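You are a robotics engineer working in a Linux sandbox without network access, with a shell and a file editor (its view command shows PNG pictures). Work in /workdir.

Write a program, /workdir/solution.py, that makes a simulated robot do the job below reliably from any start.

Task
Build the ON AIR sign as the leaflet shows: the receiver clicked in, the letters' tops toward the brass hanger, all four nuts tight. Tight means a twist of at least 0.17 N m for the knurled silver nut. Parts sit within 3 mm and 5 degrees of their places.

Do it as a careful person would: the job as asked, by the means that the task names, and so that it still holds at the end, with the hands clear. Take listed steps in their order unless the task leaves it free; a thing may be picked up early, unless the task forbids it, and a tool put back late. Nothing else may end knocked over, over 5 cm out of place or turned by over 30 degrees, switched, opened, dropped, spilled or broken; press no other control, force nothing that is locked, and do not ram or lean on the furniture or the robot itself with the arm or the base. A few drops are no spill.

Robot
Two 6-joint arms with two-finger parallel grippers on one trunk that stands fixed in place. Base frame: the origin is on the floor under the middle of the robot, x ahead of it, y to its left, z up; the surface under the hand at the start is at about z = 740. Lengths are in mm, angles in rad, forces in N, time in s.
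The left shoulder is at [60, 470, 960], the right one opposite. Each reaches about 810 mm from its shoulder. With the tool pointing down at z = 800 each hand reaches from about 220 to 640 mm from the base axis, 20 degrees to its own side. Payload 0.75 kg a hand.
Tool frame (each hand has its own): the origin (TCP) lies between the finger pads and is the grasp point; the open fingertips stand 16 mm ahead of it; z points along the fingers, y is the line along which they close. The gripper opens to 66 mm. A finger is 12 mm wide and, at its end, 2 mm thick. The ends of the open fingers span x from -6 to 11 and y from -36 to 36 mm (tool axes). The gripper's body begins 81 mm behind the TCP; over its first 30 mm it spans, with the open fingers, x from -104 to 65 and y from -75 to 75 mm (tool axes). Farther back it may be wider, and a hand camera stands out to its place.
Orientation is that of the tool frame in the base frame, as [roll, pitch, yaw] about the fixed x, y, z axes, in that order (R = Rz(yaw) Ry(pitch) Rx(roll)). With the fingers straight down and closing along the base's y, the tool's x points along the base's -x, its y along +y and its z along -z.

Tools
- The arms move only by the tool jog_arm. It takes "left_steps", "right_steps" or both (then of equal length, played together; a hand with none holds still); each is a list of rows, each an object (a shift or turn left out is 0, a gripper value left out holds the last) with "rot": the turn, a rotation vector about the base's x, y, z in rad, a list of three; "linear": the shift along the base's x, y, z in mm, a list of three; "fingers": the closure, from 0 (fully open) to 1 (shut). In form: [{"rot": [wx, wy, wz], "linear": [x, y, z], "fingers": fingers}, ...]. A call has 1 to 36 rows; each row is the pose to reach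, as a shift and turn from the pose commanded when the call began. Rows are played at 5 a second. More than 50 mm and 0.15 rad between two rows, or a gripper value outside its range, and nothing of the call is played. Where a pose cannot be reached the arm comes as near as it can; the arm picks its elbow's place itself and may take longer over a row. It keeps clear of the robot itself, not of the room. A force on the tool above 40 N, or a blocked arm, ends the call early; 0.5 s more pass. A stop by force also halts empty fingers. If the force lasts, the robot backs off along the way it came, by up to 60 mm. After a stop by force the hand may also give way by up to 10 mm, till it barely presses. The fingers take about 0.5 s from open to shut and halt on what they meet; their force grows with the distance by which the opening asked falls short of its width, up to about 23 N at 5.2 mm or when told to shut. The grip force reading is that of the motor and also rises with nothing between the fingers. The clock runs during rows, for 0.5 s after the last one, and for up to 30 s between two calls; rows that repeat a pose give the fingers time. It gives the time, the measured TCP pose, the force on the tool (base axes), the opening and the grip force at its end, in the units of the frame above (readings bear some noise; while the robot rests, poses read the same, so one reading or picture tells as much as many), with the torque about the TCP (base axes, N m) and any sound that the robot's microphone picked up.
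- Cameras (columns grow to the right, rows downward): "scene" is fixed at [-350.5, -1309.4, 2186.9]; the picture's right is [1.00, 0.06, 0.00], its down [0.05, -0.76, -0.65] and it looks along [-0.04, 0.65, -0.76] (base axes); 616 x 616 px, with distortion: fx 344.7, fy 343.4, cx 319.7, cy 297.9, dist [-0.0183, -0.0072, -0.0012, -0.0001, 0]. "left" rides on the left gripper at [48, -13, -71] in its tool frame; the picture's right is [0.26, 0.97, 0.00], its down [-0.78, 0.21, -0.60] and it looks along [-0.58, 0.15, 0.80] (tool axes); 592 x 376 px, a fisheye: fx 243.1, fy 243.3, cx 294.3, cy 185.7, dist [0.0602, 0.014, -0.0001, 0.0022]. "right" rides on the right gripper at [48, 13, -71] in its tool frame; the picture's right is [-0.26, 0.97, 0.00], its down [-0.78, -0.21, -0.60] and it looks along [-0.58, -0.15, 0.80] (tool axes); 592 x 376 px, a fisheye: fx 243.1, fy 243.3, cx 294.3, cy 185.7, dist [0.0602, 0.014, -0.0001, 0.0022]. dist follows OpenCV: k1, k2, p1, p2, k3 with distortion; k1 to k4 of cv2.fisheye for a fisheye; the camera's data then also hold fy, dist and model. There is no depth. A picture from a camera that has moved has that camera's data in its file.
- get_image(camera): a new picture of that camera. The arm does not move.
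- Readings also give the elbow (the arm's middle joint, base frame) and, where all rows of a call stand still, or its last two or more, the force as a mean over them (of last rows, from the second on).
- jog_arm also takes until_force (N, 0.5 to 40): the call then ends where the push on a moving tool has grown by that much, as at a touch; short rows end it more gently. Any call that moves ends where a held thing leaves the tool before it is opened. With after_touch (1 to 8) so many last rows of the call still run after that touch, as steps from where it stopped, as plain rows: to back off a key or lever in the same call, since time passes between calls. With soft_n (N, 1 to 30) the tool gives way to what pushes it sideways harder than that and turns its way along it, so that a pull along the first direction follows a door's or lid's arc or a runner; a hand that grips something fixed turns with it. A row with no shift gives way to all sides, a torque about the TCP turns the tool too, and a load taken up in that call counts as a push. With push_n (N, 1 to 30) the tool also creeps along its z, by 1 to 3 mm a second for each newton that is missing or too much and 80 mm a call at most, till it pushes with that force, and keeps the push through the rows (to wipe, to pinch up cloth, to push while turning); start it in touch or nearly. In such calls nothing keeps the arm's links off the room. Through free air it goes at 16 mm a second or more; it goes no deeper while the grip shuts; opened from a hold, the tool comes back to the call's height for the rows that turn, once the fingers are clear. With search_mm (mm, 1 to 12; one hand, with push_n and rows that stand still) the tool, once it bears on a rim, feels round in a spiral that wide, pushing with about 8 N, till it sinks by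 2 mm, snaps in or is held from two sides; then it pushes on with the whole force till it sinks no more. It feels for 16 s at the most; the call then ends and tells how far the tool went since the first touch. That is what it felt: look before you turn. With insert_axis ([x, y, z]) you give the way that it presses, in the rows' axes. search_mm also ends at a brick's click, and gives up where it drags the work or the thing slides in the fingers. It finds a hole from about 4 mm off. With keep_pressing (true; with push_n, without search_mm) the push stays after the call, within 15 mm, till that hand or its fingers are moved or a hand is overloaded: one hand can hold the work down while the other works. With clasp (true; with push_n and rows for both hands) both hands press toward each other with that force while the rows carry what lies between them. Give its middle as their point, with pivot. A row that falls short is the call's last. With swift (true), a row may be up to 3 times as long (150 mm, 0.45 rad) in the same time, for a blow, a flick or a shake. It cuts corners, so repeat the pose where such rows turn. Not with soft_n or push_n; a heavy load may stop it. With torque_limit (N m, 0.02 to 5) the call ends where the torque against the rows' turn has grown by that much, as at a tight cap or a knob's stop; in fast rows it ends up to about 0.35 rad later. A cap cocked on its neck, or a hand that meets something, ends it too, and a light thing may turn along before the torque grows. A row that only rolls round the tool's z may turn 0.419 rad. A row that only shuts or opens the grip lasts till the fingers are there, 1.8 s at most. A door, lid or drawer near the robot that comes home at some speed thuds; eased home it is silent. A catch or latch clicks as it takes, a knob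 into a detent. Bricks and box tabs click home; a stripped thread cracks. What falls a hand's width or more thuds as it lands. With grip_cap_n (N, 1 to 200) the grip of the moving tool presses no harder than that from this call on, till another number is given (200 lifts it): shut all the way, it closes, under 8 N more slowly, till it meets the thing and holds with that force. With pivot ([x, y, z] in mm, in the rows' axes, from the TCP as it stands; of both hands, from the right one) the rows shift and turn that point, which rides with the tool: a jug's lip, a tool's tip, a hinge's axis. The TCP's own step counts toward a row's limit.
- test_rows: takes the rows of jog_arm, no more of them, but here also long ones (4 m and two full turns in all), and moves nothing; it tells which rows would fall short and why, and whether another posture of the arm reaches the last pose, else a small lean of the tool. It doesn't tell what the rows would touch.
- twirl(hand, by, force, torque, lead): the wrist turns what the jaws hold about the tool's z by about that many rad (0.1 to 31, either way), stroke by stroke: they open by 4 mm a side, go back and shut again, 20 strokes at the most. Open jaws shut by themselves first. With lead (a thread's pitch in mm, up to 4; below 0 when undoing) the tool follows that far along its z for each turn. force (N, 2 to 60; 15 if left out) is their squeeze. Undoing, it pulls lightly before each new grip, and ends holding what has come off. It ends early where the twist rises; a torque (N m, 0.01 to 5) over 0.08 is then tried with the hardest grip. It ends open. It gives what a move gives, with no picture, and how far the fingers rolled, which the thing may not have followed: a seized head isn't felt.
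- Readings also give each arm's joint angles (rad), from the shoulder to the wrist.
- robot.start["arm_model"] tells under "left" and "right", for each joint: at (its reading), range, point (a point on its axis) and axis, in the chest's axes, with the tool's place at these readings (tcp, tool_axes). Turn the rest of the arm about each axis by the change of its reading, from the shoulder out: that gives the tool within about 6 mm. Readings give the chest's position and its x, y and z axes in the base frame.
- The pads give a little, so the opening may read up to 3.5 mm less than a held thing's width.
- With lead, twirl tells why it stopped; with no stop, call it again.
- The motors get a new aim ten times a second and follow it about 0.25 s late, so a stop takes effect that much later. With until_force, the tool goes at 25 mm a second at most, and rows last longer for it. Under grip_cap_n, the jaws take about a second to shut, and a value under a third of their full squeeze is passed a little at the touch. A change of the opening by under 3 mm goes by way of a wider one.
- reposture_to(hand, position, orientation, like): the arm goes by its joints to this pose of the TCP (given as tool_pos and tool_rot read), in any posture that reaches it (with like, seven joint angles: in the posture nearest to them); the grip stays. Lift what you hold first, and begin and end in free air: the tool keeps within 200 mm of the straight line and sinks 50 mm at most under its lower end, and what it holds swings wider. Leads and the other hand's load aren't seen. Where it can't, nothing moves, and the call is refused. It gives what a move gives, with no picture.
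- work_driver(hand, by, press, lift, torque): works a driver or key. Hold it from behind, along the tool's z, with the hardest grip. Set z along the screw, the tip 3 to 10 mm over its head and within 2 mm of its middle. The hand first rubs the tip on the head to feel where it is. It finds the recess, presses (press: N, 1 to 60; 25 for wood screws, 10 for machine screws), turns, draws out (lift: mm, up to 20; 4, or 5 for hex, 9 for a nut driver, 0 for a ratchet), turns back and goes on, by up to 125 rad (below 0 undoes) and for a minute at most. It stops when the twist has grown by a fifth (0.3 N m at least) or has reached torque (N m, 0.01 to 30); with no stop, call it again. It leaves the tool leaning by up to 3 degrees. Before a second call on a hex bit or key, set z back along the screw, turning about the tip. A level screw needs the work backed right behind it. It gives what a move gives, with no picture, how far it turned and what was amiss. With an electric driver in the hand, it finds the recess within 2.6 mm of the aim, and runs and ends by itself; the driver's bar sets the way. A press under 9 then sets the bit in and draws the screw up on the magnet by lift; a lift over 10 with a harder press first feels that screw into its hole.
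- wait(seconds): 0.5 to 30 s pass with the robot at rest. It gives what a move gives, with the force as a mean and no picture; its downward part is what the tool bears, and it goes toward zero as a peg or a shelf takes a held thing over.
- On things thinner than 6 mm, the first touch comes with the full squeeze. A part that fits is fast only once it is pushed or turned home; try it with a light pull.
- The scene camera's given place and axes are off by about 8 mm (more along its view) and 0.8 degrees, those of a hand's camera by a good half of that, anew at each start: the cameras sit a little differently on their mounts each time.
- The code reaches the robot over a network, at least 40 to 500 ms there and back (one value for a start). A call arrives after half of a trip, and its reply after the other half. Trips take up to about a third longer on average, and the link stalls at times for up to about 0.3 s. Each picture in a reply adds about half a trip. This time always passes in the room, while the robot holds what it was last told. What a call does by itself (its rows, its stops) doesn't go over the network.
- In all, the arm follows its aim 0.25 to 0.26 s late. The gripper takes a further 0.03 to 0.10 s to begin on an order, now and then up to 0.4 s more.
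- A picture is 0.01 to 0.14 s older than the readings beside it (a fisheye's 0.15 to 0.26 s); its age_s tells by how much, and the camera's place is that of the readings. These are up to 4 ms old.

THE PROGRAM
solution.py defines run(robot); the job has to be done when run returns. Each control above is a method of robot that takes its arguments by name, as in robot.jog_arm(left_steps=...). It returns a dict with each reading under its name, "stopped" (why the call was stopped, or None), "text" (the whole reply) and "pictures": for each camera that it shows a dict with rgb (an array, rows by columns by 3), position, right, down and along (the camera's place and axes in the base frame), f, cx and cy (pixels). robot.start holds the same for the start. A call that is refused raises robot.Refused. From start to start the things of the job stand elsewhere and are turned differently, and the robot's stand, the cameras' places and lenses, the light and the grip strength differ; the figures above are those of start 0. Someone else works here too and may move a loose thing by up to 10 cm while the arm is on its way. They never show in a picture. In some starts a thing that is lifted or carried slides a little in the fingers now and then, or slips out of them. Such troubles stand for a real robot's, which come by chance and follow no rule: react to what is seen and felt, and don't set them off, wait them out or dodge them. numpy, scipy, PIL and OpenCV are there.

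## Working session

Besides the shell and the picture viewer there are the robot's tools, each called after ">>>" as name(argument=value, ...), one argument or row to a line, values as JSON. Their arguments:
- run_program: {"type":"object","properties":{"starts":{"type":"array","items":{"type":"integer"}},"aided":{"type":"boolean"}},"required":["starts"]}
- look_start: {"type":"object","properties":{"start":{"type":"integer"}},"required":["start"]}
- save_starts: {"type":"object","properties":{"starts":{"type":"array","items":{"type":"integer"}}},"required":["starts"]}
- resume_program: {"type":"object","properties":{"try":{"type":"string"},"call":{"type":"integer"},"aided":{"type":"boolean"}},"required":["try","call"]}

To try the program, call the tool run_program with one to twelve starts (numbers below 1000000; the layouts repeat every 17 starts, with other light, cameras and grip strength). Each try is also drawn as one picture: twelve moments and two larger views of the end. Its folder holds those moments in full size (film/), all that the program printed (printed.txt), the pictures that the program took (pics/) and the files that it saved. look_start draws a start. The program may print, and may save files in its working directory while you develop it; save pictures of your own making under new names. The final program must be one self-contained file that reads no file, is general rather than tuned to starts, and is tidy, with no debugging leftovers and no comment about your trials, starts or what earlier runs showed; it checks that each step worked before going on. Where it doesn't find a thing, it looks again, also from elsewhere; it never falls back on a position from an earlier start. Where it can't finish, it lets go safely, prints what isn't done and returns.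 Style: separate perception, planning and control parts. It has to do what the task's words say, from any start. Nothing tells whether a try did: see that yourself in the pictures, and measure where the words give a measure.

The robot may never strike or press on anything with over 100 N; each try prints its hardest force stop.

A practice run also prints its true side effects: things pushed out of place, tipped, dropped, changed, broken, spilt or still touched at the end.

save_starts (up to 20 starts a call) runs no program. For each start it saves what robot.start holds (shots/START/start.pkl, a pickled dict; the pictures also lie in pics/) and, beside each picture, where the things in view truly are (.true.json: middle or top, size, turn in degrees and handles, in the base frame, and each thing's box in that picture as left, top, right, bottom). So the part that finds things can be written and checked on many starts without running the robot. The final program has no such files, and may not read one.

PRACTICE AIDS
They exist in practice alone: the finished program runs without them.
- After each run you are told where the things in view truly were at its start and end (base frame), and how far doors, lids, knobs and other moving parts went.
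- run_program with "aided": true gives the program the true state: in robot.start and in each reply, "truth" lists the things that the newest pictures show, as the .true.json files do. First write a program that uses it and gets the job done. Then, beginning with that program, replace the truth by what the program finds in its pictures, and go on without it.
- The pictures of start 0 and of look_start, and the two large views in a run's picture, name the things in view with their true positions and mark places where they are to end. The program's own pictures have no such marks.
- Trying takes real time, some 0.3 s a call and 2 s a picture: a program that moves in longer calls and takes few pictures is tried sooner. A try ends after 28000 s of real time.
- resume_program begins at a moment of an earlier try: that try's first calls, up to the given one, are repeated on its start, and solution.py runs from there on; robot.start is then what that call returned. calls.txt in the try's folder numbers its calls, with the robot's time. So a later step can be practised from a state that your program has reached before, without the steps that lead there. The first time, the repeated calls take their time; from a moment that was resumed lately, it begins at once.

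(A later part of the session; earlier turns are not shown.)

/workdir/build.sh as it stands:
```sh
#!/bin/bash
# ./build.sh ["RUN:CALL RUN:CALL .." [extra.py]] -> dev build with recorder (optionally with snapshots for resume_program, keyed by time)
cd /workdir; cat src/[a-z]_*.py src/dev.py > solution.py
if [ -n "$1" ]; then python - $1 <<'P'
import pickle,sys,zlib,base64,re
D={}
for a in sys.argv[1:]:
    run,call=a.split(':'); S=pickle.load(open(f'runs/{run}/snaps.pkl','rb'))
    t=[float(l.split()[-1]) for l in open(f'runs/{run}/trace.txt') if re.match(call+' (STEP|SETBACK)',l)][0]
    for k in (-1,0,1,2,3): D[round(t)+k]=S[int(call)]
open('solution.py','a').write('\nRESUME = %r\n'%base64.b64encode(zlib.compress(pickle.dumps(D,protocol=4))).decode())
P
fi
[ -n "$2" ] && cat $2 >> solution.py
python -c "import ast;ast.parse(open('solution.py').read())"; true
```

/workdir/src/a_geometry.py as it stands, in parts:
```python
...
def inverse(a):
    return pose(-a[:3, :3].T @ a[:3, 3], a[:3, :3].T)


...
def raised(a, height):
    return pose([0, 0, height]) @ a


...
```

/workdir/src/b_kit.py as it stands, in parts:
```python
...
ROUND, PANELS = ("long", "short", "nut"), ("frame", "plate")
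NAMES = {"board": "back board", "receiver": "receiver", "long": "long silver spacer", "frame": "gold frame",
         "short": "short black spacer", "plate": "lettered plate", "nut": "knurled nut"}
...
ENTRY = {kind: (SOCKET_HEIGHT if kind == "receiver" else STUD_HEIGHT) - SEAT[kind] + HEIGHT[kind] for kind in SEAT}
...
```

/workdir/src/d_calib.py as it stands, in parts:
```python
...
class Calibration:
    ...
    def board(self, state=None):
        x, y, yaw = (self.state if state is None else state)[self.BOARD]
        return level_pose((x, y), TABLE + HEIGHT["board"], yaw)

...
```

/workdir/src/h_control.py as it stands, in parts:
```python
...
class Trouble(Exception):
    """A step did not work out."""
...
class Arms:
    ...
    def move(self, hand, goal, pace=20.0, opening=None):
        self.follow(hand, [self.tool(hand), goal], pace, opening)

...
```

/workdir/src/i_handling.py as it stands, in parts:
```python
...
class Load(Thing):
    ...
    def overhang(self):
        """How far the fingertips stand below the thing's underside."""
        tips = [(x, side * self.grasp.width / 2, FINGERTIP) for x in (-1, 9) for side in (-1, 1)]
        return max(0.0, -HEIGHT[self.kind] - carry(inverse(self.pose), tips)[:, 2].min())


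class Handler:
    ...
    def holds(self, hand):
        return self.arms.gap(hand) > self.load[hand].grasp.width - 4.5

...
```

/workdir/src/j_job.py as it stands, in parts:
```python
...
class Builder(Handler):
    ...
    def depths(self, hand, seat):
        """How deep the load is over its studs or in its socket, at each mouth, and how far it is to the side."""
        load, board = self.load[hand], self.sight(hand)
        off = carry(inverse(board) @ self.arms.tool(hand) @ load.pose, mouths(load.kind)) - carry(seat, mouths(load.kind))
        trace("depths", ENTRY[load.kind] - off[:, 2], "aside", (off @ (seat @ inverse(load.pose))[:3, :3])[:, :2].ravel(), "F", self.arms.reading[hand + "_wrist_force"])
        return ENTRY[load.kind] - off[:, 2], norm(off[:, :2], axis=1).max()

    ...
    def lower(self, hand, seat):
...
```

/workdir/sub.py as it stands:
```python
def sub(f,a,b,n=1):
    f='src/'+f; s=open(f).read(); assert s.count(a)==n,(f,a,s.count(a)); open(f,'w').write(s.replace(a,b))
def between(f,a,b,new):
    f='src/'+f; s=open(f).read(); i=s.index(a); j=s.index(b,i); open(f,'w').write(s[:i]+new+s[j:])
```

```bash
cd /workdir; awk '$1>=9 && $1<=29 || $1>=60 && $1<=88' runs/018_start309/trace.txt | grep -v " held" | sed -E 's/ +/ /g' | cut -c1-150
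```

```text
10 moved left [329.25 -2.74 805.29] by 395.54 miss [0.04 0.73 0.69] [-0.02 0.04 -0.03]
11 board left 104 0.84 [-0.48 -1.33 -0.18] [-0.35 0.03 0.02]
12 moved left [330.29 -3.34 790.35] by 15.70 miss [-1.51 2.62 0.3 ] [ 0.22 0.18 -0.12]
13 board left 90 0.93 [-1.15 -0.86 -0.12] [-0.41 0.16 0.12]
14 nudge [ 0.97 14. -19.44 0. 0. 0. ] [ 0.4 -0.66 1.24 2.23 -3.07 1.06] [-1.91 3.01 2.27]
15 nudge [ 0. 13.23 -17.86 0. 0. 0. ] [ 0.21 10.16 -17.09 -0.62 -1.66 0.52] [ 0.21 -0.67 1.45]
16 board left 94 0.81 [-1.64 -1.75 -0.27] [-0.64 0.83 -0.12]
17 nudge [0. 0. 4.48 0. 0. 0. ] [ 0.78 -4.98 21.51 0.86 -4.11 1.71] [-2.77 2.85 -1.74]
18 nudge [ -1.84 3.41 -13.07 0. 0. 0. ] [-0.71 1.56 -6.95 1.66 -6.61 0.68] [-0.97 -0.23 -0.68]
19 nudge [-1.74 0. 0. 0. 0. 0. ] [-0.07 -0.14 3.07 4.36 7.76 -0.95] [-3.1 1.75 -1.45]
20 board left 84 0.90 [-0.05 1.21 -0.15] [-0.03 -0.48 0.3 ]
21 nudge [ 0. 9.02 -24.33 0. 26.32 0. ] [ 0.14 1.83 -13.23 1.01 24. 0.13] [-1.52 1.32 0.93]
22 nudge [-1.22 6.37 -9.26 0. 0. 0. ] [ 0.14 5.42 -7.12 -1.64 -1.59 1.79] [-0.45 -0.03 -0.08]
23 board left 82 0.95 [ 0.51 0.54 -0.04] [-0.02 -0.42 0.08]
24 nudge [0. 0. 4.55 0. 0. 0. ] [ 0.75 -5.57 12.05 3.6 -5.35 0.84] [-1.48 -0.02 -0.35]
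25 nudge [-2.36 0. 0. 0. 0. 0. ] [-2.99 2. 2.21 2.67 -6.24 -1.11] [-0.43 0.3 -2.07]
26 nudge [ 0. -3.79 0. 0. 0. 0. ] [ 0.69 -6.69 4.57 -1.43 -3.39 1.26] [-0.22 -0.2 0.31]
27 board left 84 0.96 [ 0.66 0.42 -0.01] [-0.03 -0.44 0.02]
28 nudge [0. 0. 4.27 0. 0. 0. ] [-0.16 -1.86 7.83 2.03 -2.72 0.12] [-0.42 0.41 -0.89]
29 board left 80 0.95 [ 0.12 -0.12 -0.1 ] [-0.26 0.22 -0.06]
29 aim receiver 2.20 h 2.1 [-0.29 -0.06 -0. ] yaw 0.36
60 FIT receiver None left 546.08
61 moved left [330.98 -13.27 800.78] by 24.49 miss [ 0.29 -1.22 0.85] [ 0. -0.21 -0.14]
62 board left 110 0.89 [-0.9 0.02 0.12] [-0.04 -0.23 0.11]
63 moved left [330.59 -14.38 785.63] by 16.04 miss [-1.66 4.07 1.9 ] [ 0.33 0.34 -0.11]
64 board left 82 0.90 [-2.06 -0.74 0.12] [-0.26 -0.05 0.16]
65 nudge [ 2.75 21.55 -28.66 0. 0. 0. ] [ 0.44 6.82 -10.37 4.03 -5.94 2.2 ] [-0.65 2. 2.96]
66 nudge [ 0. 12.02 -13.1 0. 0. 0. ] [ 0.38 3.3 -6.07 2.65 -1.68 -1.62] [-0.45 0.1 2.82]
67 nudge [ 0. 7.92 -5.55 0. 0. 0. ] [ 0. -0.43 1.79 0.59 -6.71 0. ] [-0.11 -0.8 2.56]
68 board left 98 0.81 [1.3 0.55 0.09] [-0.06 -0.21 0.06]
69 nudge [ 0. 0. 10.14 0. 0. 0. ] [ 1.02 -10.84 21.42 1.19 -12.7 2.74] [-0.5 -1.42 2.55]
70 nudge [ -1.96 13.34 -17.43 0. 19.47 0. ] [ -0.05 6.49 -14.15 2.74 20.25 0.13] [-1.38 -0.8 2.87]
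71 nudge [-2.9 7.37 -4.23 0. 0. 0. ] [-0.92 1.43 -2.15 3.93 0.35 -0.58] [-1.46 -1.25 2.66]
72 board left 90 0.86 [ 0.4 0.26 -0.17] [-0.04 -0.24 0.02]
73 nudge [-2.11 4.62 0. 0. 0. 0. ] [ -0.1 -7.34 14.23 3.45 -11.95 2.64] [-1.39 -1.31 2.61]
74 nudge [ 2.87 4.92 0. -17.05 0. 0. ] [ 6.38 -0.38 0.35 -17.62 -1.66 1.98] [-1.15 -1.67 2.88]
75 nudge [-3.29 5.23 0. 0. 0. 0. ] [-0.4 0.4 0.01 1.56 -3.09 -0.93] [-0.95 -2.24 2.64]
76 board left 100 0.83 [ 0.42 -0.09 0.16] [-0.08 -0.2 0.02]
77 nudge [-2.6 0. 5.97 0. 0. 0. ] [ 0.09 -6.47 12.56 2.65 -5.25 0.76] [-1.54 -1.44 2.59]
78 nudge [-3.71 4.71 0. 0. 0. 0. ] [ 0.64 5.2 -8. -1.14 9.09 1.76] [-1.79 -1.22 1.96]
79 nudge [-3.92 0. 0. 0. 0. 0. ] [-0.81 -0.96 1.56 1.99 -1.91 -0.57] [-1.72 -1.26 2.04]
80 board left 98 0.83 [0.38 0.2 0.16] [-0.05 -0.2 0.03]
81 nudge [ 12.96 24.06 -43.86 -45.64 58.11 34.69] [ 17.27 17.45 -35.88 -42.95 45.82 36.5 ] [-1.7 -2.53 1.83]
82 nudge [-4.87 0. 0. 0. 0. 0. ] [-1.69 -3.9 7.63 4.17 -7.35 -0.75] [-1.77 -2.35 1.77]
83 nudge [-4.82 0. 0. 0. 0. 0. ] [-0.08 -0.36 0.71 -0.01 -0.36 -0.06] [-1.77 -2.25 1.77]
84 board left 96 0.88 [ 0.31 -0.08 0.12] [-0.04 -0.15 0.01]
85 nudge [-3.51 0. 7.17 0. 0. 0. ] [ -0.6 -10.58 22.62 2.86 -13.25 5.88] [-2.15 -0.9 1.23]
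86 nudge [ -3.94 16.65 -28.5 0. 27.16 0. ] [ -1.9 12.97 -19.14 -0.26 23.66 -0.23] [-1.74 0.94 -0.51]
87 nudge [ 0. 0. -6.34 0. 0. 0. ] [-0.72 -0.47 0.57 -0.03 0.11 3.29] [-1.47 1.24 -0.41]
87 aim receiver 2.20 h 2.6 [ 1.08 -1.44 0.05] yaw 0.89
```

```bash
cd /workdir; python - <<'P'
from sub import *
between('j_job.py','    def lower(self','    def start_nut','''    def lower(self, hand, seat):
        """Takes the load down its studs. One that slips out on the way slides home by itself."""
        load = self.load[hand]
        try:
            for _ in range(3):
                short = load.overhang() if load.kind in ROUND else 0.0
                self.arms.move(hand, self.calibration.board() @ raised(seat, short - 1.5) @ inverse(load.pose), 6)
                if self.depths(hand, seat)[0].min() > ENTRY[load.kind] - short - 4:
                    return
            raise Trouble(f"the {NAMES[load.kind]} stuck on its way down")
        except Trouble:
            if self.holds(hand):
                raise

''')
P
./build.sh; OMP_NUM_THREADS=1 timeout 550 python toy.py "[1,3,16]" 0.005 | cut -c1-300
```

```text
1 undone 0 {'the right arm force': 1, "the receiver didn't stay where it was put": 1, 'the left arm force': 2}  t 1376 cpu 15
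3 undone 0 {'the left arm left the tool': 1, 'the left arm force': 1, "the knurled nut didn't stay where it was put": 1, 'the right arm force': 1}  t 1374 cpu 14
16 undone 0 {'something lay where the long silver spacer w': 1, "the long silver spacer didn't stay where it ": 1, 'something lay where the short black spacer w': 1, 'the left arm left the tool': 1, 'the left arm force': 2, 'the right arm force': 2, 'the back board was no longer in its place': 1}  t
```

>>> run_program(
  starts=[408,409,410,412,414,416,417,419,420,422,423,424],
  aided=true,
)

```text
start 408: the program ran to its end; ended at 1744 s after 857 calls; force stops 0; side effects: none; picture: runs/021_start408/film.png
truly, at the start (base frame, mm): studded back board middle [473.0, -115.0, 774.0], turned -91.0 degrees; gold frame middle [495.0, 190.0, 757.0], turned -90.0 degrees; lettered clear plate middle [492.0, -442.0, 759.0], turned 72.0 degrees; long silver spacer middle [314.0, 126.0, 752.0], turned -136.0 degrees; short black spacer middle [292.0, 72.0, 747.0], turned -123.0 degrees; long silver spacer middle [347.0, -156.0, 752.0], turned 145.0 degrees; short black spacer middle [349.0, -264.0, 747.0], turned -14.0 degrees; long silver spacer middle [241.0, 162.0, 752.0], turned -100.0 degrees; short black spacer middle [444.0, 48.0, 747.0], turned -152.0 degrees; long silver spacer middle [354.0, -330.0, 752.0], turned -100.0 degrees; short black spacer middle [272.0, -436.0, 747.0], turned -129.0 degrees; white receiver middle [325.0, -97.0, 748.0], turned -106.0 degrees; knurled silver nut middle [318.0, 170.0, 747.0], turned -9.0 degrees; knurled silver nut middle [279.0, -328.0, 747.0], turned 93.0 degrees; knurled silver nut middle [606.0, 32.0, 747.0], turned 114.0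 degrees; knurled silver nut middle [250.0, -200.0, 747.0], turned 160.0 degrees
truly, at the end (base frame, mm): studded back board middle [329.0, -20.0, 774.0], turned -91.0 degrees; gold frame middle [317.0, -19.0, 781.0], turned -91.0 degrees; lettered clear plate middle [317.0, -21.0, 806.0], turned -91.0 degrees; short black spacer middle [378.0, 62.0, 791.0], turned -80.0 degrees; long silver spacer middle [374.0, -105.0, 766.0], turned 102.0 degrees; short black spacer middle [375.0, -105.0, 791.0], turned -62.0 degrees; short black spacer middle [259.0, 64.0, 791.0], turned 69.0 degrees; long silver spacer middle [257.0, -103.0, 766.0], turned 48.0 degrees; short black spacer middle [257.0, -104.0, 791.0], turned 33.0 degrees; white receiver middle [299.0, -20.0, 763.0], turned -91.0 degrees; knurled silver nut middle [259.0, 65.0, 809.0], turned -96.0 degrees; knurled silver nut middle [256.0, -103.0, 809.0], turned -123.0 degrees; knurled silver nut middle [377.0, 63.0, 809.0], turned -36.0 degrees; knurled silver nut middle [374.0, -105.0, 809.0], turned 173.0 degrees; shipping label middle [458.0, 555.0, 815.0], turned -90.0 degrees; label feeder middle [496.0, 555.0, 777.0], turned -90.0 degrees
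truly, parts that move: teal mailer right inner wall turns from 90 (shut) to 0 (open) degrees: 0 at the start, 0 to 0 on the way, 0 at the end; teal mailer right wall top turns from 90 (shut) to 0 (open) degrees: 0 at the start, 0 to 0 on the way, 0 at the end; teal mailer right outer wall turns from 90 (shut) to 0 (open) degrees: -0 at the start, -0 to -0 on the way, -0 at the end
The sign is built.

start 409: the program ran to its end; ended at 1901 s after 1026 calls; force stops 0; side effects: none; picture: runs/021_start409/film.png
truly, at the start (base frame, mm): studded back board middle [509.0, -26.0, 774.0], turned 130.0 degrees; gold frame middle [545.0, 240.0, 757.0], turned -90.0 degrees; lettered clear plate middle [467.0, -407.0, 759.0], turned -83.0 degrees; long silver spacer middle [351.0, 180.0, 752.0], turned 28.0 degrees; short black spacer middle [424.0, 248.0, 747.0], turned 111.0 degrees; long silver spacer middle [302.0, 28.0, 752.0], turned -117.0 degrees; short black spacer middle [377.0, -421.0, 747.0], turned 41.0 degrees; long silver spacer middle [389.0, -190.0, 752.0], turned 173.0 degrees; short black spacer middle [343.0, 56.0, 747.0], turned -171.0 degrees; long silver spacer middle [306.0, 97.0, 752.0], turned 141.0 degrees; short black spacer middle [321.0, -291.0, 747.0], turned 132.0 degrees; white receiver middle [333.0, -50.0, 748.0], turned -103.0 degrees; knurled silver nut middle [363.0, 238.0, 747.0], turned 11.0 degrees; knurled silver nut middle [408.0, -370.0, 747.0], turned -166.0 degrees; knurled silver nut middle [298.0, 189.0, 747.0], turned 53.0 degrees; knurled silver nut middle [343.0, -227.0, 747.0], turned 6.0 degrees
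truly, at the end (base frame, mm): studded back board middle [336.0, -20.0, 774.0], turned 100.0 degrees; gold frame middle [348.0, -19.0, 781.0], turned -80.0 degrees; lettered clear plate middle [349.0, -18.0, 806.0], turned 100.0 degrees; short black spacer middle [391.0, 75.0, 791.0], turned 143.0 degrees; long silver spacer middle [304.0, -110.0, 766.0], turned 27.0 degrees; short black spacer middle [420.0, -90.0, 791.0], turned 48.0 degrees; short black spacer middle [276.0, 55.0, 791.0], turned 123.0 degrees; short black spacer middle [304.0, -110.0, 791.0], turned -68.0 degrees; white receiver middle [365.0, -15.0, 763.0], turned -81.0 degrees; knurled silver nut middle [392.0, 75.0, 809.0], turned -16.0 degrees; knurled silver nut middle [420.0, -91.0, 809.0], turned -138.0 degrees; knurled silver nut middle [275.0, 55.0, 809.0], turned -33.0 degrees; knurled silver nut middle [303.0, -111.0, 809.0], turned -158.0 degrees; shipping label middle [508.0, 605.0, 815.0], turned -90.0 degrees; label feeder middle [546.0, 605.0, 777.0], turned -90.0 degrees; teal mailer right inner wall middle [415.0, 756.0, 741.0], turned to 0.0 degrees (shut 90.0, open 0.0)
truly, parts that move: teal mailer right inner wall turns from 90 (shut) to 0 (open) degrees: 0 at the start, 0 to 0 on the way, 0 at the end; teal mailer right wall top turns from 90 (shut) to 0 (open) degrees: 0 at the start, 0 to 0 on the way, 0 at the end
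Setback: the gold frame would not go into its place
The sign is built.

start 410: the program ran to its end; ended at 1484 s after 820 calls; force stops 0; side effects: none; picture: runs/021_start410/film.png
truly, at the start (base frame, mm): studded back board middle [437.0, -80.0, 774.0], turned -90.0 degrees; gold frame middle [495.0, 190.0, 757.0], turned -90.0 degrees; lettered clear plate middle [552.0, -422.0, 761.0], turned -79.0 degrees; long silver spacer middle [371.0, 177.0, 752.0], turned 90.0 degrees; short black spacer middle [319.0, 44.0, 747.0], turned 80.0 degrees; long silver spacer middle [291.0, -361.0, 752.0], turned -55.0 degrees; short black spacer middle [263.0, -205.0, 747.0], turned 146.0 degrees; long silver spacer middle [358.0, 137.0, 752.0], turned -130.0 degrees; short black spacer middle [278.0, -63.0, 747.0], turned -19.0 degrees; long silver spacer middle [560.0, -166.0, 752.0], turned -126.0 degrees; short black spacer middle [275.0, -424.0, 747.0], turned 93.0 degrees; white receiver middle [354.0, -300.0, 748.0], turned 41.0 degrees; knurled silver nut middle [286.0, 208.0, 747.0], turned -170.0 degrees; knurled silver nut middle [488.0, -247.0, 747.0], turned 88.0 degrees; knurled silver nut middle [369.0, 84.0, 747.0], turned 22.0 degrees; knurled silver nut middle [308.0, -129.0, 747.0], turned -50.0 degrees
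truly, at the end (base frame, mm): studded back board middle [336.0, -20.0, 774.0], turned -92.0 degrees; gold frame middle [325.0, -19.0, 781.0], turned -92.0 degrees; lettered clear plate middle [325.0, -19.0, 806.0], turned -92.0 degrees; short black spacer middle [270.0, 67.0, 791.0], turned -56.0 degrees; long silver spacer middle [263.0, -100.0, 766.0], turned 93.0 degrees; short black spacer middle [381.0, -106.0, 791.0], turned 143.0 degrees; short black spacer middle [387.0, 61.0, 791.0], turned 16.0 degrees; short black spacer middle [262.0, -100.0, 791.0], turned -106.0 degrees; white receiver middle [306.0, -19.0, 763.0], turned 88.0 degrees; knurled silver nut middle [387.0, 62.0, 809.0], turned 171.0 degrees; knurled silver nut middle [380.0, -106.0, 809.0], turned 69.0 degrees; knurled silver nut middle [269.0, 67.0, 809.0], turned -75.0 degrees; knurled silver nut middle [262.0, -101.0, 809.0], turned 8.0 degrees; shipping label middle [458.0, 555.0, 815.0], turned -90.0 degrees; label feeder middle [496.0, 555.0, 777.0], turned -90.0 degrees; teal mailer right inner wall middle [365.0, 706.0, 741.0], turned to 0.0 degrees (shut 90.0, open 0.0)
truly, parts that move: teal mailer right inner wall turns from 90 (shut) to 0 (open) degrees: 0 at the start, 0 to 0 on the way, 0 at the end; teal mailer right wall top turns from 90 (shut) to 0 (open) degrees: 0 at the start, 0 to 0 on the way, 0 at the end; teal mailer right outer wall turns from 90 (shut) to 0 (open) degrees: -0 at the start, -0 to -0 on the way, -0 at the end; teal mailer right back ear turns from 90 (shut) to 0 (open) degrees: 0 at the start, 0 to 0 on the way, 0 at the end
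The sign is built.

start 412: the program ran to its end; ended at 2015 s after 991 calls; force stops 0; side effects: none; picture: runs/021_start412/film.png
truly, at the start (base frame, mm): studded back board middle [543.0, 20.0, 774.0], turned -5.0 degrees; gold frame middle [545.0, 340.0, 757.0], turned -90.0 degrees; lettered clear plate middle [428.0, -187.0, 759.0], turned -174.0 degrees; long silver spacer middle [359.0, 133.0, 752.0], turned 70.0 degrees; short black spacer middle [490.0, 176.0, 747.0], turned -93.0 degrees; long silver spacer middle [290.0, 6.0, 752.0], turned -11.0 degrees; short black spacer middle [419.0, -360.0, 747.0], turned 22.0 degrees; long silver spacer middle [358.0, 203.0, 752.0], turned 18.0 degrees; short black spacer middle [338.0, 310.0, 747.0], turned -11.0 degrees; long silver spacer middle [377.0, -350.0, 752.0], turned 134.0 degrees; short black spacer middle [288.0, -309.0, 747.0], turned 164.0 degrees; white receiver middle [352.0, 56.0, 748.0], turned 141.0 degrees; knurled silver nut middle [299.0, 167.0, 747.0], turned 9.0 degrees; knurled silver nut middle [350.0, 2.0, 747.0], turned -180.0 degrees; knurled silver nut middle [386.0, 360.0, 747.0], turned -67.0 degrees; knurled silver nut middle [347.0, -55.0, 747.0], turned -148.0 degrees
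truly, at the end (base frame, mm): studded back board middle [380.0, -4.0, 774.0], turned -96.0 degrees; gold frame middle [369.0, -3.0, 781.0], turned -96.0 degrees; lettered clear plate middle [370.0, -2.0, 806.0], turned -96.0 degrees; long silver spacer middle [302.0, -80.0, 766.0], turned 89.0 degrees; short black spacer middle [302.0, -80.0, 791.0], turned -165.0 degrees; short black spacer middle [317.0, 87.0, 791.0], turned -166.0 degrees; long silver spacer middle [419.0, -92.0, 766.0], turned 101.0 degrees; white receiver middle [351.0, -1.0, 763.0], turned 85.0 degrees; knurled silver nut middle [436.0, 75.0, 809.0], turned 68.0 degrees; knurled silver nut middle [301.0, -80.0, 809.0], turned -154.0 degrees; knurled silver nut middle [318.0, 87.0, 809.0], turned -179.0 degrees; shipping label middle [508.0, 705.0, 815.0], turned -90.0 degrees; label feeder middle [546.0, 705.0, 777.0], turned -90.0 degrees
Setback: the back board was no longer in its place
Setback: the short black spacer was no longer in its place
The sign is built.

start 414: the program ran to its end; ended at 1555 s after 783 calls; force stops 0; side effects: none; picture: runs/021_start414/film.png
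truly, at the start (base frame, mm): studded back board middle [418.0, -42.0, 774.0], turned -83.0 degrees; gold frame middle [495.0, 240.0, 757.0], turned -90.0 degrees; lettered clear plate middle [432.0, -396.0, 759.0], turned 87.0 degrees; long silver spacer middle [555.0, -24.0, 752.0], turned 22.0 degrees; short black spacer middle [254.0, 118.0, 747.0], turned 169.0 degrees; long silver spacer middle [543.0, -169.0, 752.0], turned 105.0 degrees; short black spacer middle [487.0, -193.0, 747.0], turned 16.0 degrees; long silver spacer middle [292.0, -40.0, 752.0], turned -114.0 degrees; short black spacer middle [334.0, 217.0, 747.0], turned 94.0 degrees; long silver spacer middle [294.0, -451.0, 752.0], turned 52.0 degrees; short black spacer middle [341.0, -201.0, 747.0], turned -171.0 degrees; white receiver middle [274.0, 24.0, 748.0], turned -11.0 degrees; knurled silver nut middle [320.0, 372.0, 747.0], turned 48.0 degrees; knurled silver nut middle [250.0, -102.0, 747.0], turned 139.0 degrees; knurled silver nut middle [299.0, 275.0, 747.0], turned 126.0 degrees; knurled silver nut middle [248.0, -337.0, 747.0], turned -118.0 degrees
truly, at the end (base frame, mm): studded back board middle [351.0, -7.0, 774.0], turned -89.0 degrees; gold frame middle [340.0, -8.0, 781.0], turned -89.0 degrees; lettered clear plate middle [340.0, -8.0, 806.0], turned -89.0 degrees; short black spacer middle [397.0, 77.0, 791.0], turned -133.0 degrees; long silver spacer middle [278.0, 75.0, 766.0], turned 108.0 degrees; short black spacer middle [279.0, 75.0, 791.0], turned -38.0 degrees; long silver spacer middle [282.0, -92.0, 766.0], turned -127.0 degrees; short black spacer middle [283.0, -93.0, 791.0], turned -35.0 degrees; white receiver middle [321.0, -8.0, 763.0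], turned -89.0 degrees; knurled silver nut middle [396.0, 78.0, 809.0], turned 97.0 degrees; knurled silver nut middle [278.0, 76.0, 809.0], turned 35.0 degrees; knurled silver nut middle [282.0, -92.0, 809.0], turned 4.0 degrees; shipping label middle [458.0, 605.0, 815.0], turned -90.0 degrees; label feeder middle [496.0, 605.0, 777.0], turned -90.0 degrees; teal mailer right inner wall middle [365.0, 756.0, 741.0], turned to 0.0 degrees (shut 90.0, open 0.0)
truly, parts that move: teal mailer right inner wall turns from 90 (shut) to 0 (open) degrees: 0 at the start, 0 to 0 on the way, 0 at the end; teal mailer right wall top turns from 90 (shut) to 0 (open) degrees: 0 at the start, 0 to 0 on the way, 0 at the end
Setback: the right arm stopped in row 12 (right hand): the held thing left the tool
The sign is built.

start 416: the program ran to its end; ended at 1948 s after 1073 calls; force stops 0; side effects: none; picture: runs/021_start416/film.png
truly, at the start (base frame, mm): studded back board middle [535.0, -73.0, 774.0], turned -167.0 degrees; gold frame middle [545.0, 240.0, 757.0], turned -90.0 degrees; lettered clear plate middle [447.0, -309.0, 762.0], turned -98.0 degrees; long silver spacer middle [409.0, 279.0, 752.0], turned -150.0 degrees; short black spacer middle [381.0, -113.0, 747.0], turned -92.0 degrees; long silver spacer middle [341.0, -121.0, 752.0], turned -39.0 degrees; short black spacer middle [386.0, -29.0, 747.0], turned 46.0 degrees; long silver spacer middle [435.0, 118.0, 752.0], turned 148.0 degrees; short black spacer middle [555.0, 70.0, 747.0], turned -178.0 degrees; long silver spacer middle [325.0, -360.0, 752.0], turned 9.0 degrees; short black spacer middle [408.0, -393.0, 747.0], turned 7.0 degrees; white receiver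 middle [626.0, 75.0, 748.0], turned -61.0 degrees; knurled silver nut middle [411.0, 376.0, 747.0], turned 85.0 degrees; knurled silver nut middle [296.0, -144.0, 747.0], turned -156.0 degrees; knurled silver nut middle [358.0, 174.0, 747.0], turned 164.0 degrees; knurled silver nut middle [320.0, -9.0, 747.0], turned 105.0 degrees
truly, at the end (base frame, mm): studded back board middle [362.0, 7.0, 774.0], turned -92.0 degrees; gold frame middle [350.0, 6.0, 781.0], turned -92.0 degrees; lettered clear plate middle [351.0, 7.0, 806.0], turned -92.0 degrees; short black spacer middle [406.0, -79.0, 791.0], turned -131.0 degrees; long silver spacer middle [289.0, -74.0, 766.0], turned 94.0 degrees; short black spacer middle [289.0, -75.0, 791.0], turned 178.0 degrees; short black spacer middle [295.0, 93.0, 791.0], turned 73.0 degrees; short black spacer middle [413.0, 88.0, 791.0], turned 143.0 degrees; white receiver middle [332.0, 8.0, 763.0], turned 88.0 degrees; knurled silver nut middle [412.0, 89.0, 809.0], turned 120.0 degrees; knurled silver nut middle [294.0, 93.0, 809.0], turned 67.0 degrees; knurled silver nut middle [288.0, -75.0, 809.0], turned 138.0 degrees; shipping label middle [508.0, 605.0, 815.0], turned -90.0 degrees; label feeder middle [546.0, 605.0, 777.0], turned -90.0 degrees; teal mailer right inner wall middle [415.0, 756.0, 741.0], turned to 0.0 degrees (shut 90.0, open 0.0)
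truly, parts that move: teal mailer right inner wall turns from 90 (shut) to 0 (open) degrees: 0 at the start, 0 to 0 on the way, 0 at the end; teal mailer right wall top turns from 90 (shut) to 0 (open) degrees: 0 at the start, 0 to 0 on the way, 0 at the end
Setback: the back board was no longer in its place
The sign is built.

start 417: the program ran to its end; ended at 1832 s after 974 calls; force stops 0; side effects: none; picture: runs/021_start417/film.png
truly, at the start (base frame, mm): studded back board middle [467.0, 19.0, 774.0], turned -178.0 degrees; gold frame middle [545.0, 240.0, 757.0], turned -90.0 degrees; lettered clear plate middle [513.0, -366.0, 762.0], turned -138.0 degrees; long silver spacer middle [335.0, 174.0, 752.0], turned 68.0 degrees; short black spacer middle [625.0, -25.0, 747.0], turned 16.0 degrees; long silver spacer middle [522.0, -138.0, 752.0], turned 116.0 degrees; short black spacer middle [323.0, -157.0, 747.0], turned -12.0 degrees; long silver spacer middle [627.0, 56.0, 752.0], turned 33.0 degrees; short black spacer middle [331.0, -45.0, 747.0], turned -83.0 degrees; long silver spacer middle [364.0, -186.0, 752.0], turned 173.0 degrees; short black spacer middle [462.0, -414.0, 747.0], turned 26.0 degrees; white receiver middle [420.0, 171.0, 748.0], turned -96.0 degrees; knurled silver nut middle [312.0, 46.0, 747.0], turned 95.0 degrees; knurled silver nut middle [576.0, -133.0, 747.0], turned -61.0 degrees; knurled silver nut middle [393.0, 288.0, 747.0], turned 18.0 degrees; knurled silver nut middle [412.0, -183.0, 747.0], turned -37.0 degrees
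truly, at the end (base frame, mm): studded back board middle [363.0, -17.0, 774.0], turned -88.0 degrees; gold frame middle [352.0, -18.0, 781.0], turned -88.0 degrees; lettered clear plate middle [352.0, -16.0, 806.0], turned -88.0 degrees; short black spacer middle [414.0, -99.0, 791.0], turned 146.0 degrees; long silver spacer middle [414.0, -99.0, 766.0], turned 42.0 degrees; short black spacer middle [296.0, -103.0, 791.0], turned 79.0 degrees; short black spacer middle [289.0, 64.0, 791.0], turned 146.0 degrees; long silver spacer middle [296.0, -103.0, 766.0], turned -50.0 degrees; short black spacer middle [408.0, 69.0, 791.0], turned -166.0 degrees; white receiver middle [333.0, -18.0, 763.0], turned -88.0 degrees; knurled silver nut middle [407.0, 69.0, 809.0], turned 166.0 degrees; knurled silver nut middle [413.0, -99.0, 809.0], turned -68.0 degrees; knurled silver nut middle [289.0, 65.0, 809.0], turned -97.0 degrees; knurled silver nut middle [296.0, -103.0, 809.0], turned 13.0 degrees; label feeder middle [546.0, 605.0, 777.0], turned -90.0 degrees; teal mailer right inner wall middle [415.0, 756.0, 741.0], turned to 0.0 degrees (shut 90.0, open 0.0)
truly, parts that move: teal mailer right inner wall turns from 90 (shut) to 0 (open) degrees: 0 at the start, 0 to 0 on the way, 0 at the end; teal mailer right wall top turns from 90 (shut) to 0 (open) degrees: 0 at the start, 0 to 0 on the way, 0 at the end
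The sign is built.

start 419: the program ran to its end; ended at 1696 s after 875 calls; force stops 0; side effects: none; picture: runs/021_start419/film.png
truly, at the start (base frame, mm): studded back board middle [451.0, -49.0, 774.0], turned -90.0 degrees; gold frame middle [495.0, 190.0, 757.0], turned -90.0 degrees; lettered clear plate middle [485.0, -386.0, 762.0], turned 135.0 degrees; long silver spacer middle [290.0, -168.0, 752.0], turned -79.0 degrees; short black spacer middle [571.0, -61.0, 747.0], turned -105.0 degrees; long silver spacer middle [246.0, -38.0, 752.0], turned 140.0 degrees; short black spacer middle [320.0, -349.0, 747.0], turned 66.0 degrees; long silver spacer middle [357.0, 233.0, 752.0], turned 49.0 degrees; short black spacer middle [291.0, 276.0, 747.0], turned 108.0 degrees; long silver spacer middle [571.0, -175.0, 752.0], turned -42.0 degrees; short black spacer middle [297.0, 41.0, 747.0], turned 78.0 degrees; white receiver middle [300.0, -128.0, 748.0], turned -4.0 degrees; knurled silver nut middle [339.0, 123.0, 747.0], turned -137.0 degrees; knurled silver nut middle [301.0, -276.0, 747.0], turned 61.0 degrees; knurled silver nut middle [303.0, -38.0, 747.0], turned 40.0 degrees; knurled silver nut middle [478.0, -188.0, 747.0], turned 78.0 degrees
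truly, at the end (base frame, mm): studded back board middle [319.0, -23.0, 774.0], turned -92.0 degrees; gold frame middle [308.0, -22.0, 781.0], turned -92.0 degrees; lettered clear plate middle [308.0, -22.0, 806.0], turned -92.0 degrees; long silver spacer middle [245.0, -104.0, 766.0], turned 53.0 degrees; short black spacer middle [363.0, -109.0, 791.0], turned -135.0 degrees; short black spacer middle [245.0, -104.0, 791.0], turned -130.0 degrees; short black spacer middle [369.0, 59.0, 791.0], turned 144.0 degrees; long silver spacer middle [362.0, -109.0, 766.0], turned -75.0 degrees; short black spacer middle [252.0, 63.0, 791.0], turned -51.0 degrees; white receiver middle [289.0, -22.0, 763.0], turned -92.0 degrees; knurled silver nut middle [370.0, 59.0, 809.0], turned -29.0 degrees; knurled silver nut middle [362.0, -109.0, 809.0], turned 56.0 degrees; knurled silver nut middle [252.0, 64.0, 809.0], turned -60.0 degrees; knurled silver nut middle [244.0, -104.0, 809.0], turned 174.0 degrees; shipping label middle [458.0, 555.0, 815.0], turned -90.0 degrees; label feeder middle [496.0, 555.0, 777.0], turned -90.0 degrees
truly, parts that move: teal mailer right inner wall turns from 90 (shut) to 0 (open) degrees: 0 at the start, 0 to 0 on the way, 0 at the end; teal mailer right wall top turns from 90 (shut) to 0 (open) degrees: 0 at the start, 0 to 0 on the way, 0 at the end; teal mailer right back ear turns from 90 (shut) to 0 (open) degrees: 0 at the start, 0 to 0 on the way, 0 at the end; teal mailer right outer wall turns from 90 (shut) to 0 (open) degrees: -0 at the start, -0 to -0 on the way, -0 at the end; teal mailer right front ear turns from 90 (shut) to 0 (open) degrees: -0 at the start, -0 to -0 on the way, -0 at the end
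The sign is built.

start 420: the program ran to its end; ended at 1675 s after 935 calls; force stops 0; side effects: none; picture: runs/021_start420/film.png
truly, at the start (base frame, mm): studded back board middle [495.0, 26.0, 774.0], turned -179.0 degrees; gold frame middle [545.0, 290.0, 757.0], turned -90.0 degrees; lettered clear plate middle [528.0, -372.0, 757.0], turned -165.0 degrees; long silver spacer middle [446.0, -150.0, 752.0], turned 55.0 degrees; short black spacer middle [294.0, 216.0, 747.0], turned -4.0 degrees; long silver spacer middle [548.0, -123.0, 752.0], turned 121.0 degrees; short black spacer middle [330.0, -55.0, 747.0], turned 15.0 degrees; long silver spacer middle [641.0, 110.0, 752.0], turned 23.0 degrees; short black spacer middle [429.0, 348.0, 747.0], turned -112.0 degrees; long silver spacer middle [363.0, 59.0, 752.0], turned -104.0 degrees; short black spacer middle [363.0, -215.0, 747.0], turned 97.0 degrees; white receiver middle [344.0, 2.0, 748.0], turned -101.0 degrees; knurled silver nut middle [386.0, 180.0, 747.0], turned 108.0 degrees; knurled silver nut middle [610.0, -256.0, 747.0], turned 169.0 degrees; knurled silver nut middle [379.0, 332.0, 747.0], turned 6.0 degrees; knurled silver nut middle [328.0, -133.0, 747.0], turned -122.0 degrees
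truly, at the end (base frame, mm): studded back board middle [380.0, 1.0, 774.0], turned -95.0 degrees; gold frame middle [369.0, 1.0, 781.0], turned -95.0 degrees; lettered clear plate middle [369.0, 1.0, 806.0], turned -95.0 degrees; long silver spacer middle [302.0, -77.0, 766.0], turned 157.0 degrees; short black spacer middle [435.0, 80.0, 791.0], turned 33.0 degrees; long silver spacer middle [420.0, -87.0, 766.0], turned 68.0 degrees; short black spacer middle [302.0, -76.0, 791.0], turned 144.0 degrees; short black spacer middle [318.0, 90.0, 791.0], turned 76.0 degrees; white receiver middle [351.0, 3.0, 763.0], turned -96.0 degrees; knurled silver nut middle [435.0, 80.0, 809.0], turned 63.0 degrees; knurled silver nut middle [419.0, -88.0, 809.0], turned 133.0 degrees; knurled silver nut middle [318.0, 91.0, 809.0], turned -116.0 degrees; knurled silver nut middle [302.0, -76.0, 809.0], turned -65.0 degrees; shipping label middle [508.0, 655.0, 815.0], turned -90.0 degrees; label feeder middle [546.0, 655.0, 777.0], turned -90.0 degrees
truly, parts that move: teal mailer right inner wall turns from 90 (shut) to 0 (open) degrees: 0 at the start, 0 to 0 on the way, 0 at the end
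The sign is built.

start 422: the program ran to its end; ended at 384 s after 168 calls; force stops 2, the hardest at 50 N; side effects: air receiver is still touched; picture: runs/021_start422/film.png
truly, at the start (base frame, mm): studded back board middle [419.0, 22.0, 774.0], turned -89.0 degrees; gold frame middle [495.0, 290.0, 757.0], turned -90.0 degrees; lettered clear plate middle [421.0, -315.0, 762.0], turned 97.0 degrees; long silver spacer middle [424.0, -126.0, 752.0], turned -120.0 degrees; short black spacer middle [520.0, 161.0, 747.0], turned 125.0 degrees; long silver spacer middle [607.0, -349.0, 752.0], turned -58.0 degrees; short black spacer middle [247.0, -269.0, 747.0], turned -50.0 degrees; long silver spacer middle [262.0, 273.0, 752.0], turned 7.0 degrees; short black spacer middle [248.0, 133.0, 747.0], turned -179.0 degrees; short black spacer middle [243.0, -206.0, 747.0], turned 168.0 degrees; white receiver middle [288.0, -45.0, 748.0], turned -115.0 degrees; knurled silver nut middle [585.0, 55.0, 747.0], turned -96.0 degrees; knurled silver nut middle [322.0, -243.0, 747.0], turned -65.0 degrees; knurled silver nut middle [333.0, 240.0, 747.0], turned 69.0 degrees; knurled silver nut middle [300.0, -164.0, 747.0], turned 70.0 degrees; red neon reel middle [775.0, -350.0, 758.0], turned 171.0 degrees
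truly, at the end (base frame, mm): studded back board middle [322.0, 197.0, 786.0], turned -49.0 degrees; gold frame middle [495.0, 290.0, 757.0], turned -90.0 degrees; lettered clear plate middle [421.0, -315.0, 762.0], turned 97.0 degrees; long silver spacer middle [424.0, -126.0, 752.0], turned -120.0 degrees; long silver spacer middle [607.0, -349.0, 752.0], turned -58.0 degrees; short black spacer middle [247.0, -269.0, 747.0], turned -50.0 degrees; short black spacer middle [254.0, 132.0, 749.0], turned 130.0 degrees; long silver spacer middle [596.0, -163.0, 752.0], turned 142.0 degrees; short black spacer middle [243.0, -206.0, 747.0], turned 168.0 degrees; white receiver middle [273.0, 202.0, 784.0], turned -59.0 degrees; knurled silver nut middle [322.0, -243.0, 747.0], turned -65.0 degrees; knurled silver nut middle [300.0, -164.0, 747.0], turned 70.0 degrees
truly, parts that move: teal mailer right inner wall turns from 90 (shut) to 0 (open) degrees: 0 at the start, 0 to 0 on the way, 0 at the end
Setback: the receiver was no longer in its place
Setback: the back board was no longer in its place
Setback: the left arm stopped in row 7 (left hand): the force on the tool passed its limit at 50 N
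Setback: the left arm stopped in row 10 (left hand): the force on the tool passed its limit at 45 N
Setback: the left arm fell short of a pose
Setback: the left arm fell short of a pose
Setback: the left arm fell short of a pose
Setback: the left arm fell short of a pose
Setback: the left arm fell short of a pose
Setback: the left arm fell short of a pose
Setback: the left arm fell short of a pose
Setback: the left arm fell short of a pose
Setback: the left arm fell short of a pose
Setback: the left arm fell short of a pose
Setback: the left arm fell short of a pose
Setback: the left arm fell short of a pose
Setback: the left arm fell short of a pose
Setback: the left arm fell short of a pose
Setback: the left arm fell short of a pose
Setback: the left arm fell short of a pose
Setback: the left arm fell short of a pose
Not done: receiver, long silver spacer, long silver spacer, long silver spacer, long silver spacer, gold frame, short black spacer, short black spacer, short black spacer, short black spacer, lettered plate, knurled nut, knurled nut, knurled nut, knurled nut

start 423: the program ran to its end; ended at 1614 s after 918 calls; force stops 0; side effects: none; picture: runs/021_start423/film.png
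truly, at the start (base frame, mm): studded back board middle [549.0, -79.0, 774.0], turned -2.0 degrees; gold frame middle [545.0, 190.0, 757.0], turned -90.0 degrees; lettered clear plate middle [322.0, -483.0, 761.0], turned 5.0 degrees; long silver spacer middle [384.0, -13.0, 752.0], turned 42.0 degrees; short black spacer middle [400.0, 228.0, 747.0], turned -33.0 degrees; long silver spacer middle [394.0, -285.0, 752.0], turned -140.0 degrees; short black spacer middle [437.0, -339.0, 747.0], turned 10.0 degrees; long silver spacer middle [318.0, 229.0, 752.0], turned 2.0 degrees; short black spacer middle [328.0, 31.0, 747.0], turned 91.0 degrees; long silver spacer middle [411.0, 144.0, 752.0], turned 18.0 degrees; short black spacer middle [636.0, -371.0, 747.0], turned 110.0 degrees; white receiver middle [366.0, -98.0, 748.0], turned 49.0 degrees; knurled silver nut middle [580.0, 46.0, 747.0], turned 113.0 degrees; knurled silver nut middle [400.0, -176.0, 747.0], turned -24.0 degrees; knurled silver nut middle [429.0, 79.0, 747.0], turned 115.0 degrees; knurled silver nut middle [336.0, -471.0, 747.0], turned 164.0 degrees
truly, at the end (base frame, mm): studded back board middle [377.0, -31.0, 774.0], turned -95.0 degrees; gold frame middle [366.0, -31.0, 781.0], turned -95.0 degrees; lettered clear plate middle [365.0, -31.0, 806.0], turned -95.0 degrees; long silver spacer middle [417.0, -119.0, 766.0], turned -7.0 degrees; short black spacer middle [431.0, 50.0, 791.0], turned -44.0 degrees; long silver spacer middle [300.0, -109.0, 766.0], turned 5.0 degrees; short black spacer middle [300.0, -109.0, 791.0], turned 175.0 degrees; short black spacer middle [312.0, 59.0, 791.0], turned -38.0 degrees; white receiver middle [347.0, -28.0, 763.0], turned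 86.0 degrees; knurled silver nut middle [431.0, 49.0, 809.0], turned 106.0 degrees; knurled silver nut middle [300.0, -109.0, 809.0], turned 57.0 degrees; knurled silver nut middle [313.0, 59.0, 809.0], turned 41.0 degrees; shipping label middle [508.0, 555.0, 815.0], turned -90.0 degrees; label feeder middle [546.0, 555.0, 777.0], turned -90.0 degrees; teal mailer right inner wall middle [415.0, 706.0, 741.0], turned to 0.0 degrees (shut 90.0, open 0.0); teal mailer right outer wall middle [415.0, 775.0, 741.0], turned to -0.0 degrees (shut 90.0, open 0.0)
truly, parts that move: teal mailer right inner wall turns from 90 (shut) to 0 (open) degrees: 0 at the start, 0 to 0 on the way, 0 at the end; teal mailer right outer wall turns from 90 (shut) to 0 (open) degrees: -0 at the start, -0 to -0 on the way, -0 at the end; teal mailer right front ear turns from 90 (shut) to 0 (open) degrees: -0 at the start, -0 to -0 on the way, -0 at the end; teal mailer right wall top turns from 90 (shut) to 0 (open) degrees: 0 at the start, 0 to 0 on the way, 0 at the end
The sign is built.

start 424: the program ran to its end; ended at 1996 s after 1024 calls; force stops 0; side effects: none; picture: runs/021_start424/film.png
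truly, at the start (base frame, mm): studded back board middle [482.0, 72.0, 774.0], turned 89.0 degrees; gold frame middle [545.0, 290.0, 757.0], turned -90.0 degrees; lettered clear plate middle [453.0, -338.0, 759.0], turned 86.0 degrees; long silver spacer middle [374.0, 232.0, 752.0], turned 131.0 degrees; short black spacer middle [609.0, 149.0, 747.0], turned 39.0 degrees; long silver spacer middle [462.0, -70.0, 752.0], turned 163.0 degrees; short black spacer middle [679.0, -188.0, 747.0], turned 179.0 degrees; long silver spacer middle [346.0, -16.0, 752.0], turned 5.0 degrees; short black spacer middle [415.0, 228.0, 747.0], turned 9.0 degrees; long silver spacer middle [335.0, 40.0, 752.0], turned 54.0 degrees; short black spacer middle [332.0, -77.0, 747.0], turned -120.0 degrees; white receiver middle [331.0, 97.0, 748.0], turned -90.0 degrees; knurled silver nut middle [324.0, 234.0, 747.0], turned -44.0 degrees; knurled silver nut middle [295.0, -18.0, 747.0], turned -161.0 degrees; knurled silver nut middle [423.0, 363.0, 747.0], turned 135.0 degrees; knurled silver nut middle [326.0, -145.0, 747.0], turned 87.0 degrees
truly, at the end (base frame, mm): studded back board middle [340.0, 1.0, 774.0], turned 87.0 degrees; gold frame middle [352.0, -1.0, 781.0], turned -93.0 degrees; lettered clear plate middle [353.0, -1.0, 806.0], turned 87.0 degrees; short black spacer middle [407.0, -86.0, 791.0], turned -144.0 degrees; long silver spacer middle [408.0, -86.0, 766.0], turned 113.0 degrees; long silver spacer middle [288.0, -81.0, 766.0], turned 137.0 degrees; short black spacer middle [298.0, 87.0, 791.0], turned -146.0 degrees; short black spacer middle [290.0, -81.0, 791.0], turned 12.0 degrees; white receiver middle [370.0, -1.0, 763.0], turned -93.0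 degrees; knurled silver nut middle [298.0, 87.0, 809.0], turned -115.0 degrees; knurled silver nut middle [289.0, -80.0, 809.0], turned -35.0 degrees; knurled silver nut middle [416.0, 81.0, 809.0], turned -179.0 degrees; knurled silver nut middle [407.0, -87.0, 809.0], turned 8.0 degrees; shipping label middle [508.0, 655.0, 815.0], turned -90.0 degrees; label feeder middle [546.0, 655.0, 777.0], turned -90.0 degrees
Setback: the long silver spacer was no longer in its place
Setback: the knurled nut has slid in the fingers
The sign is built.
```

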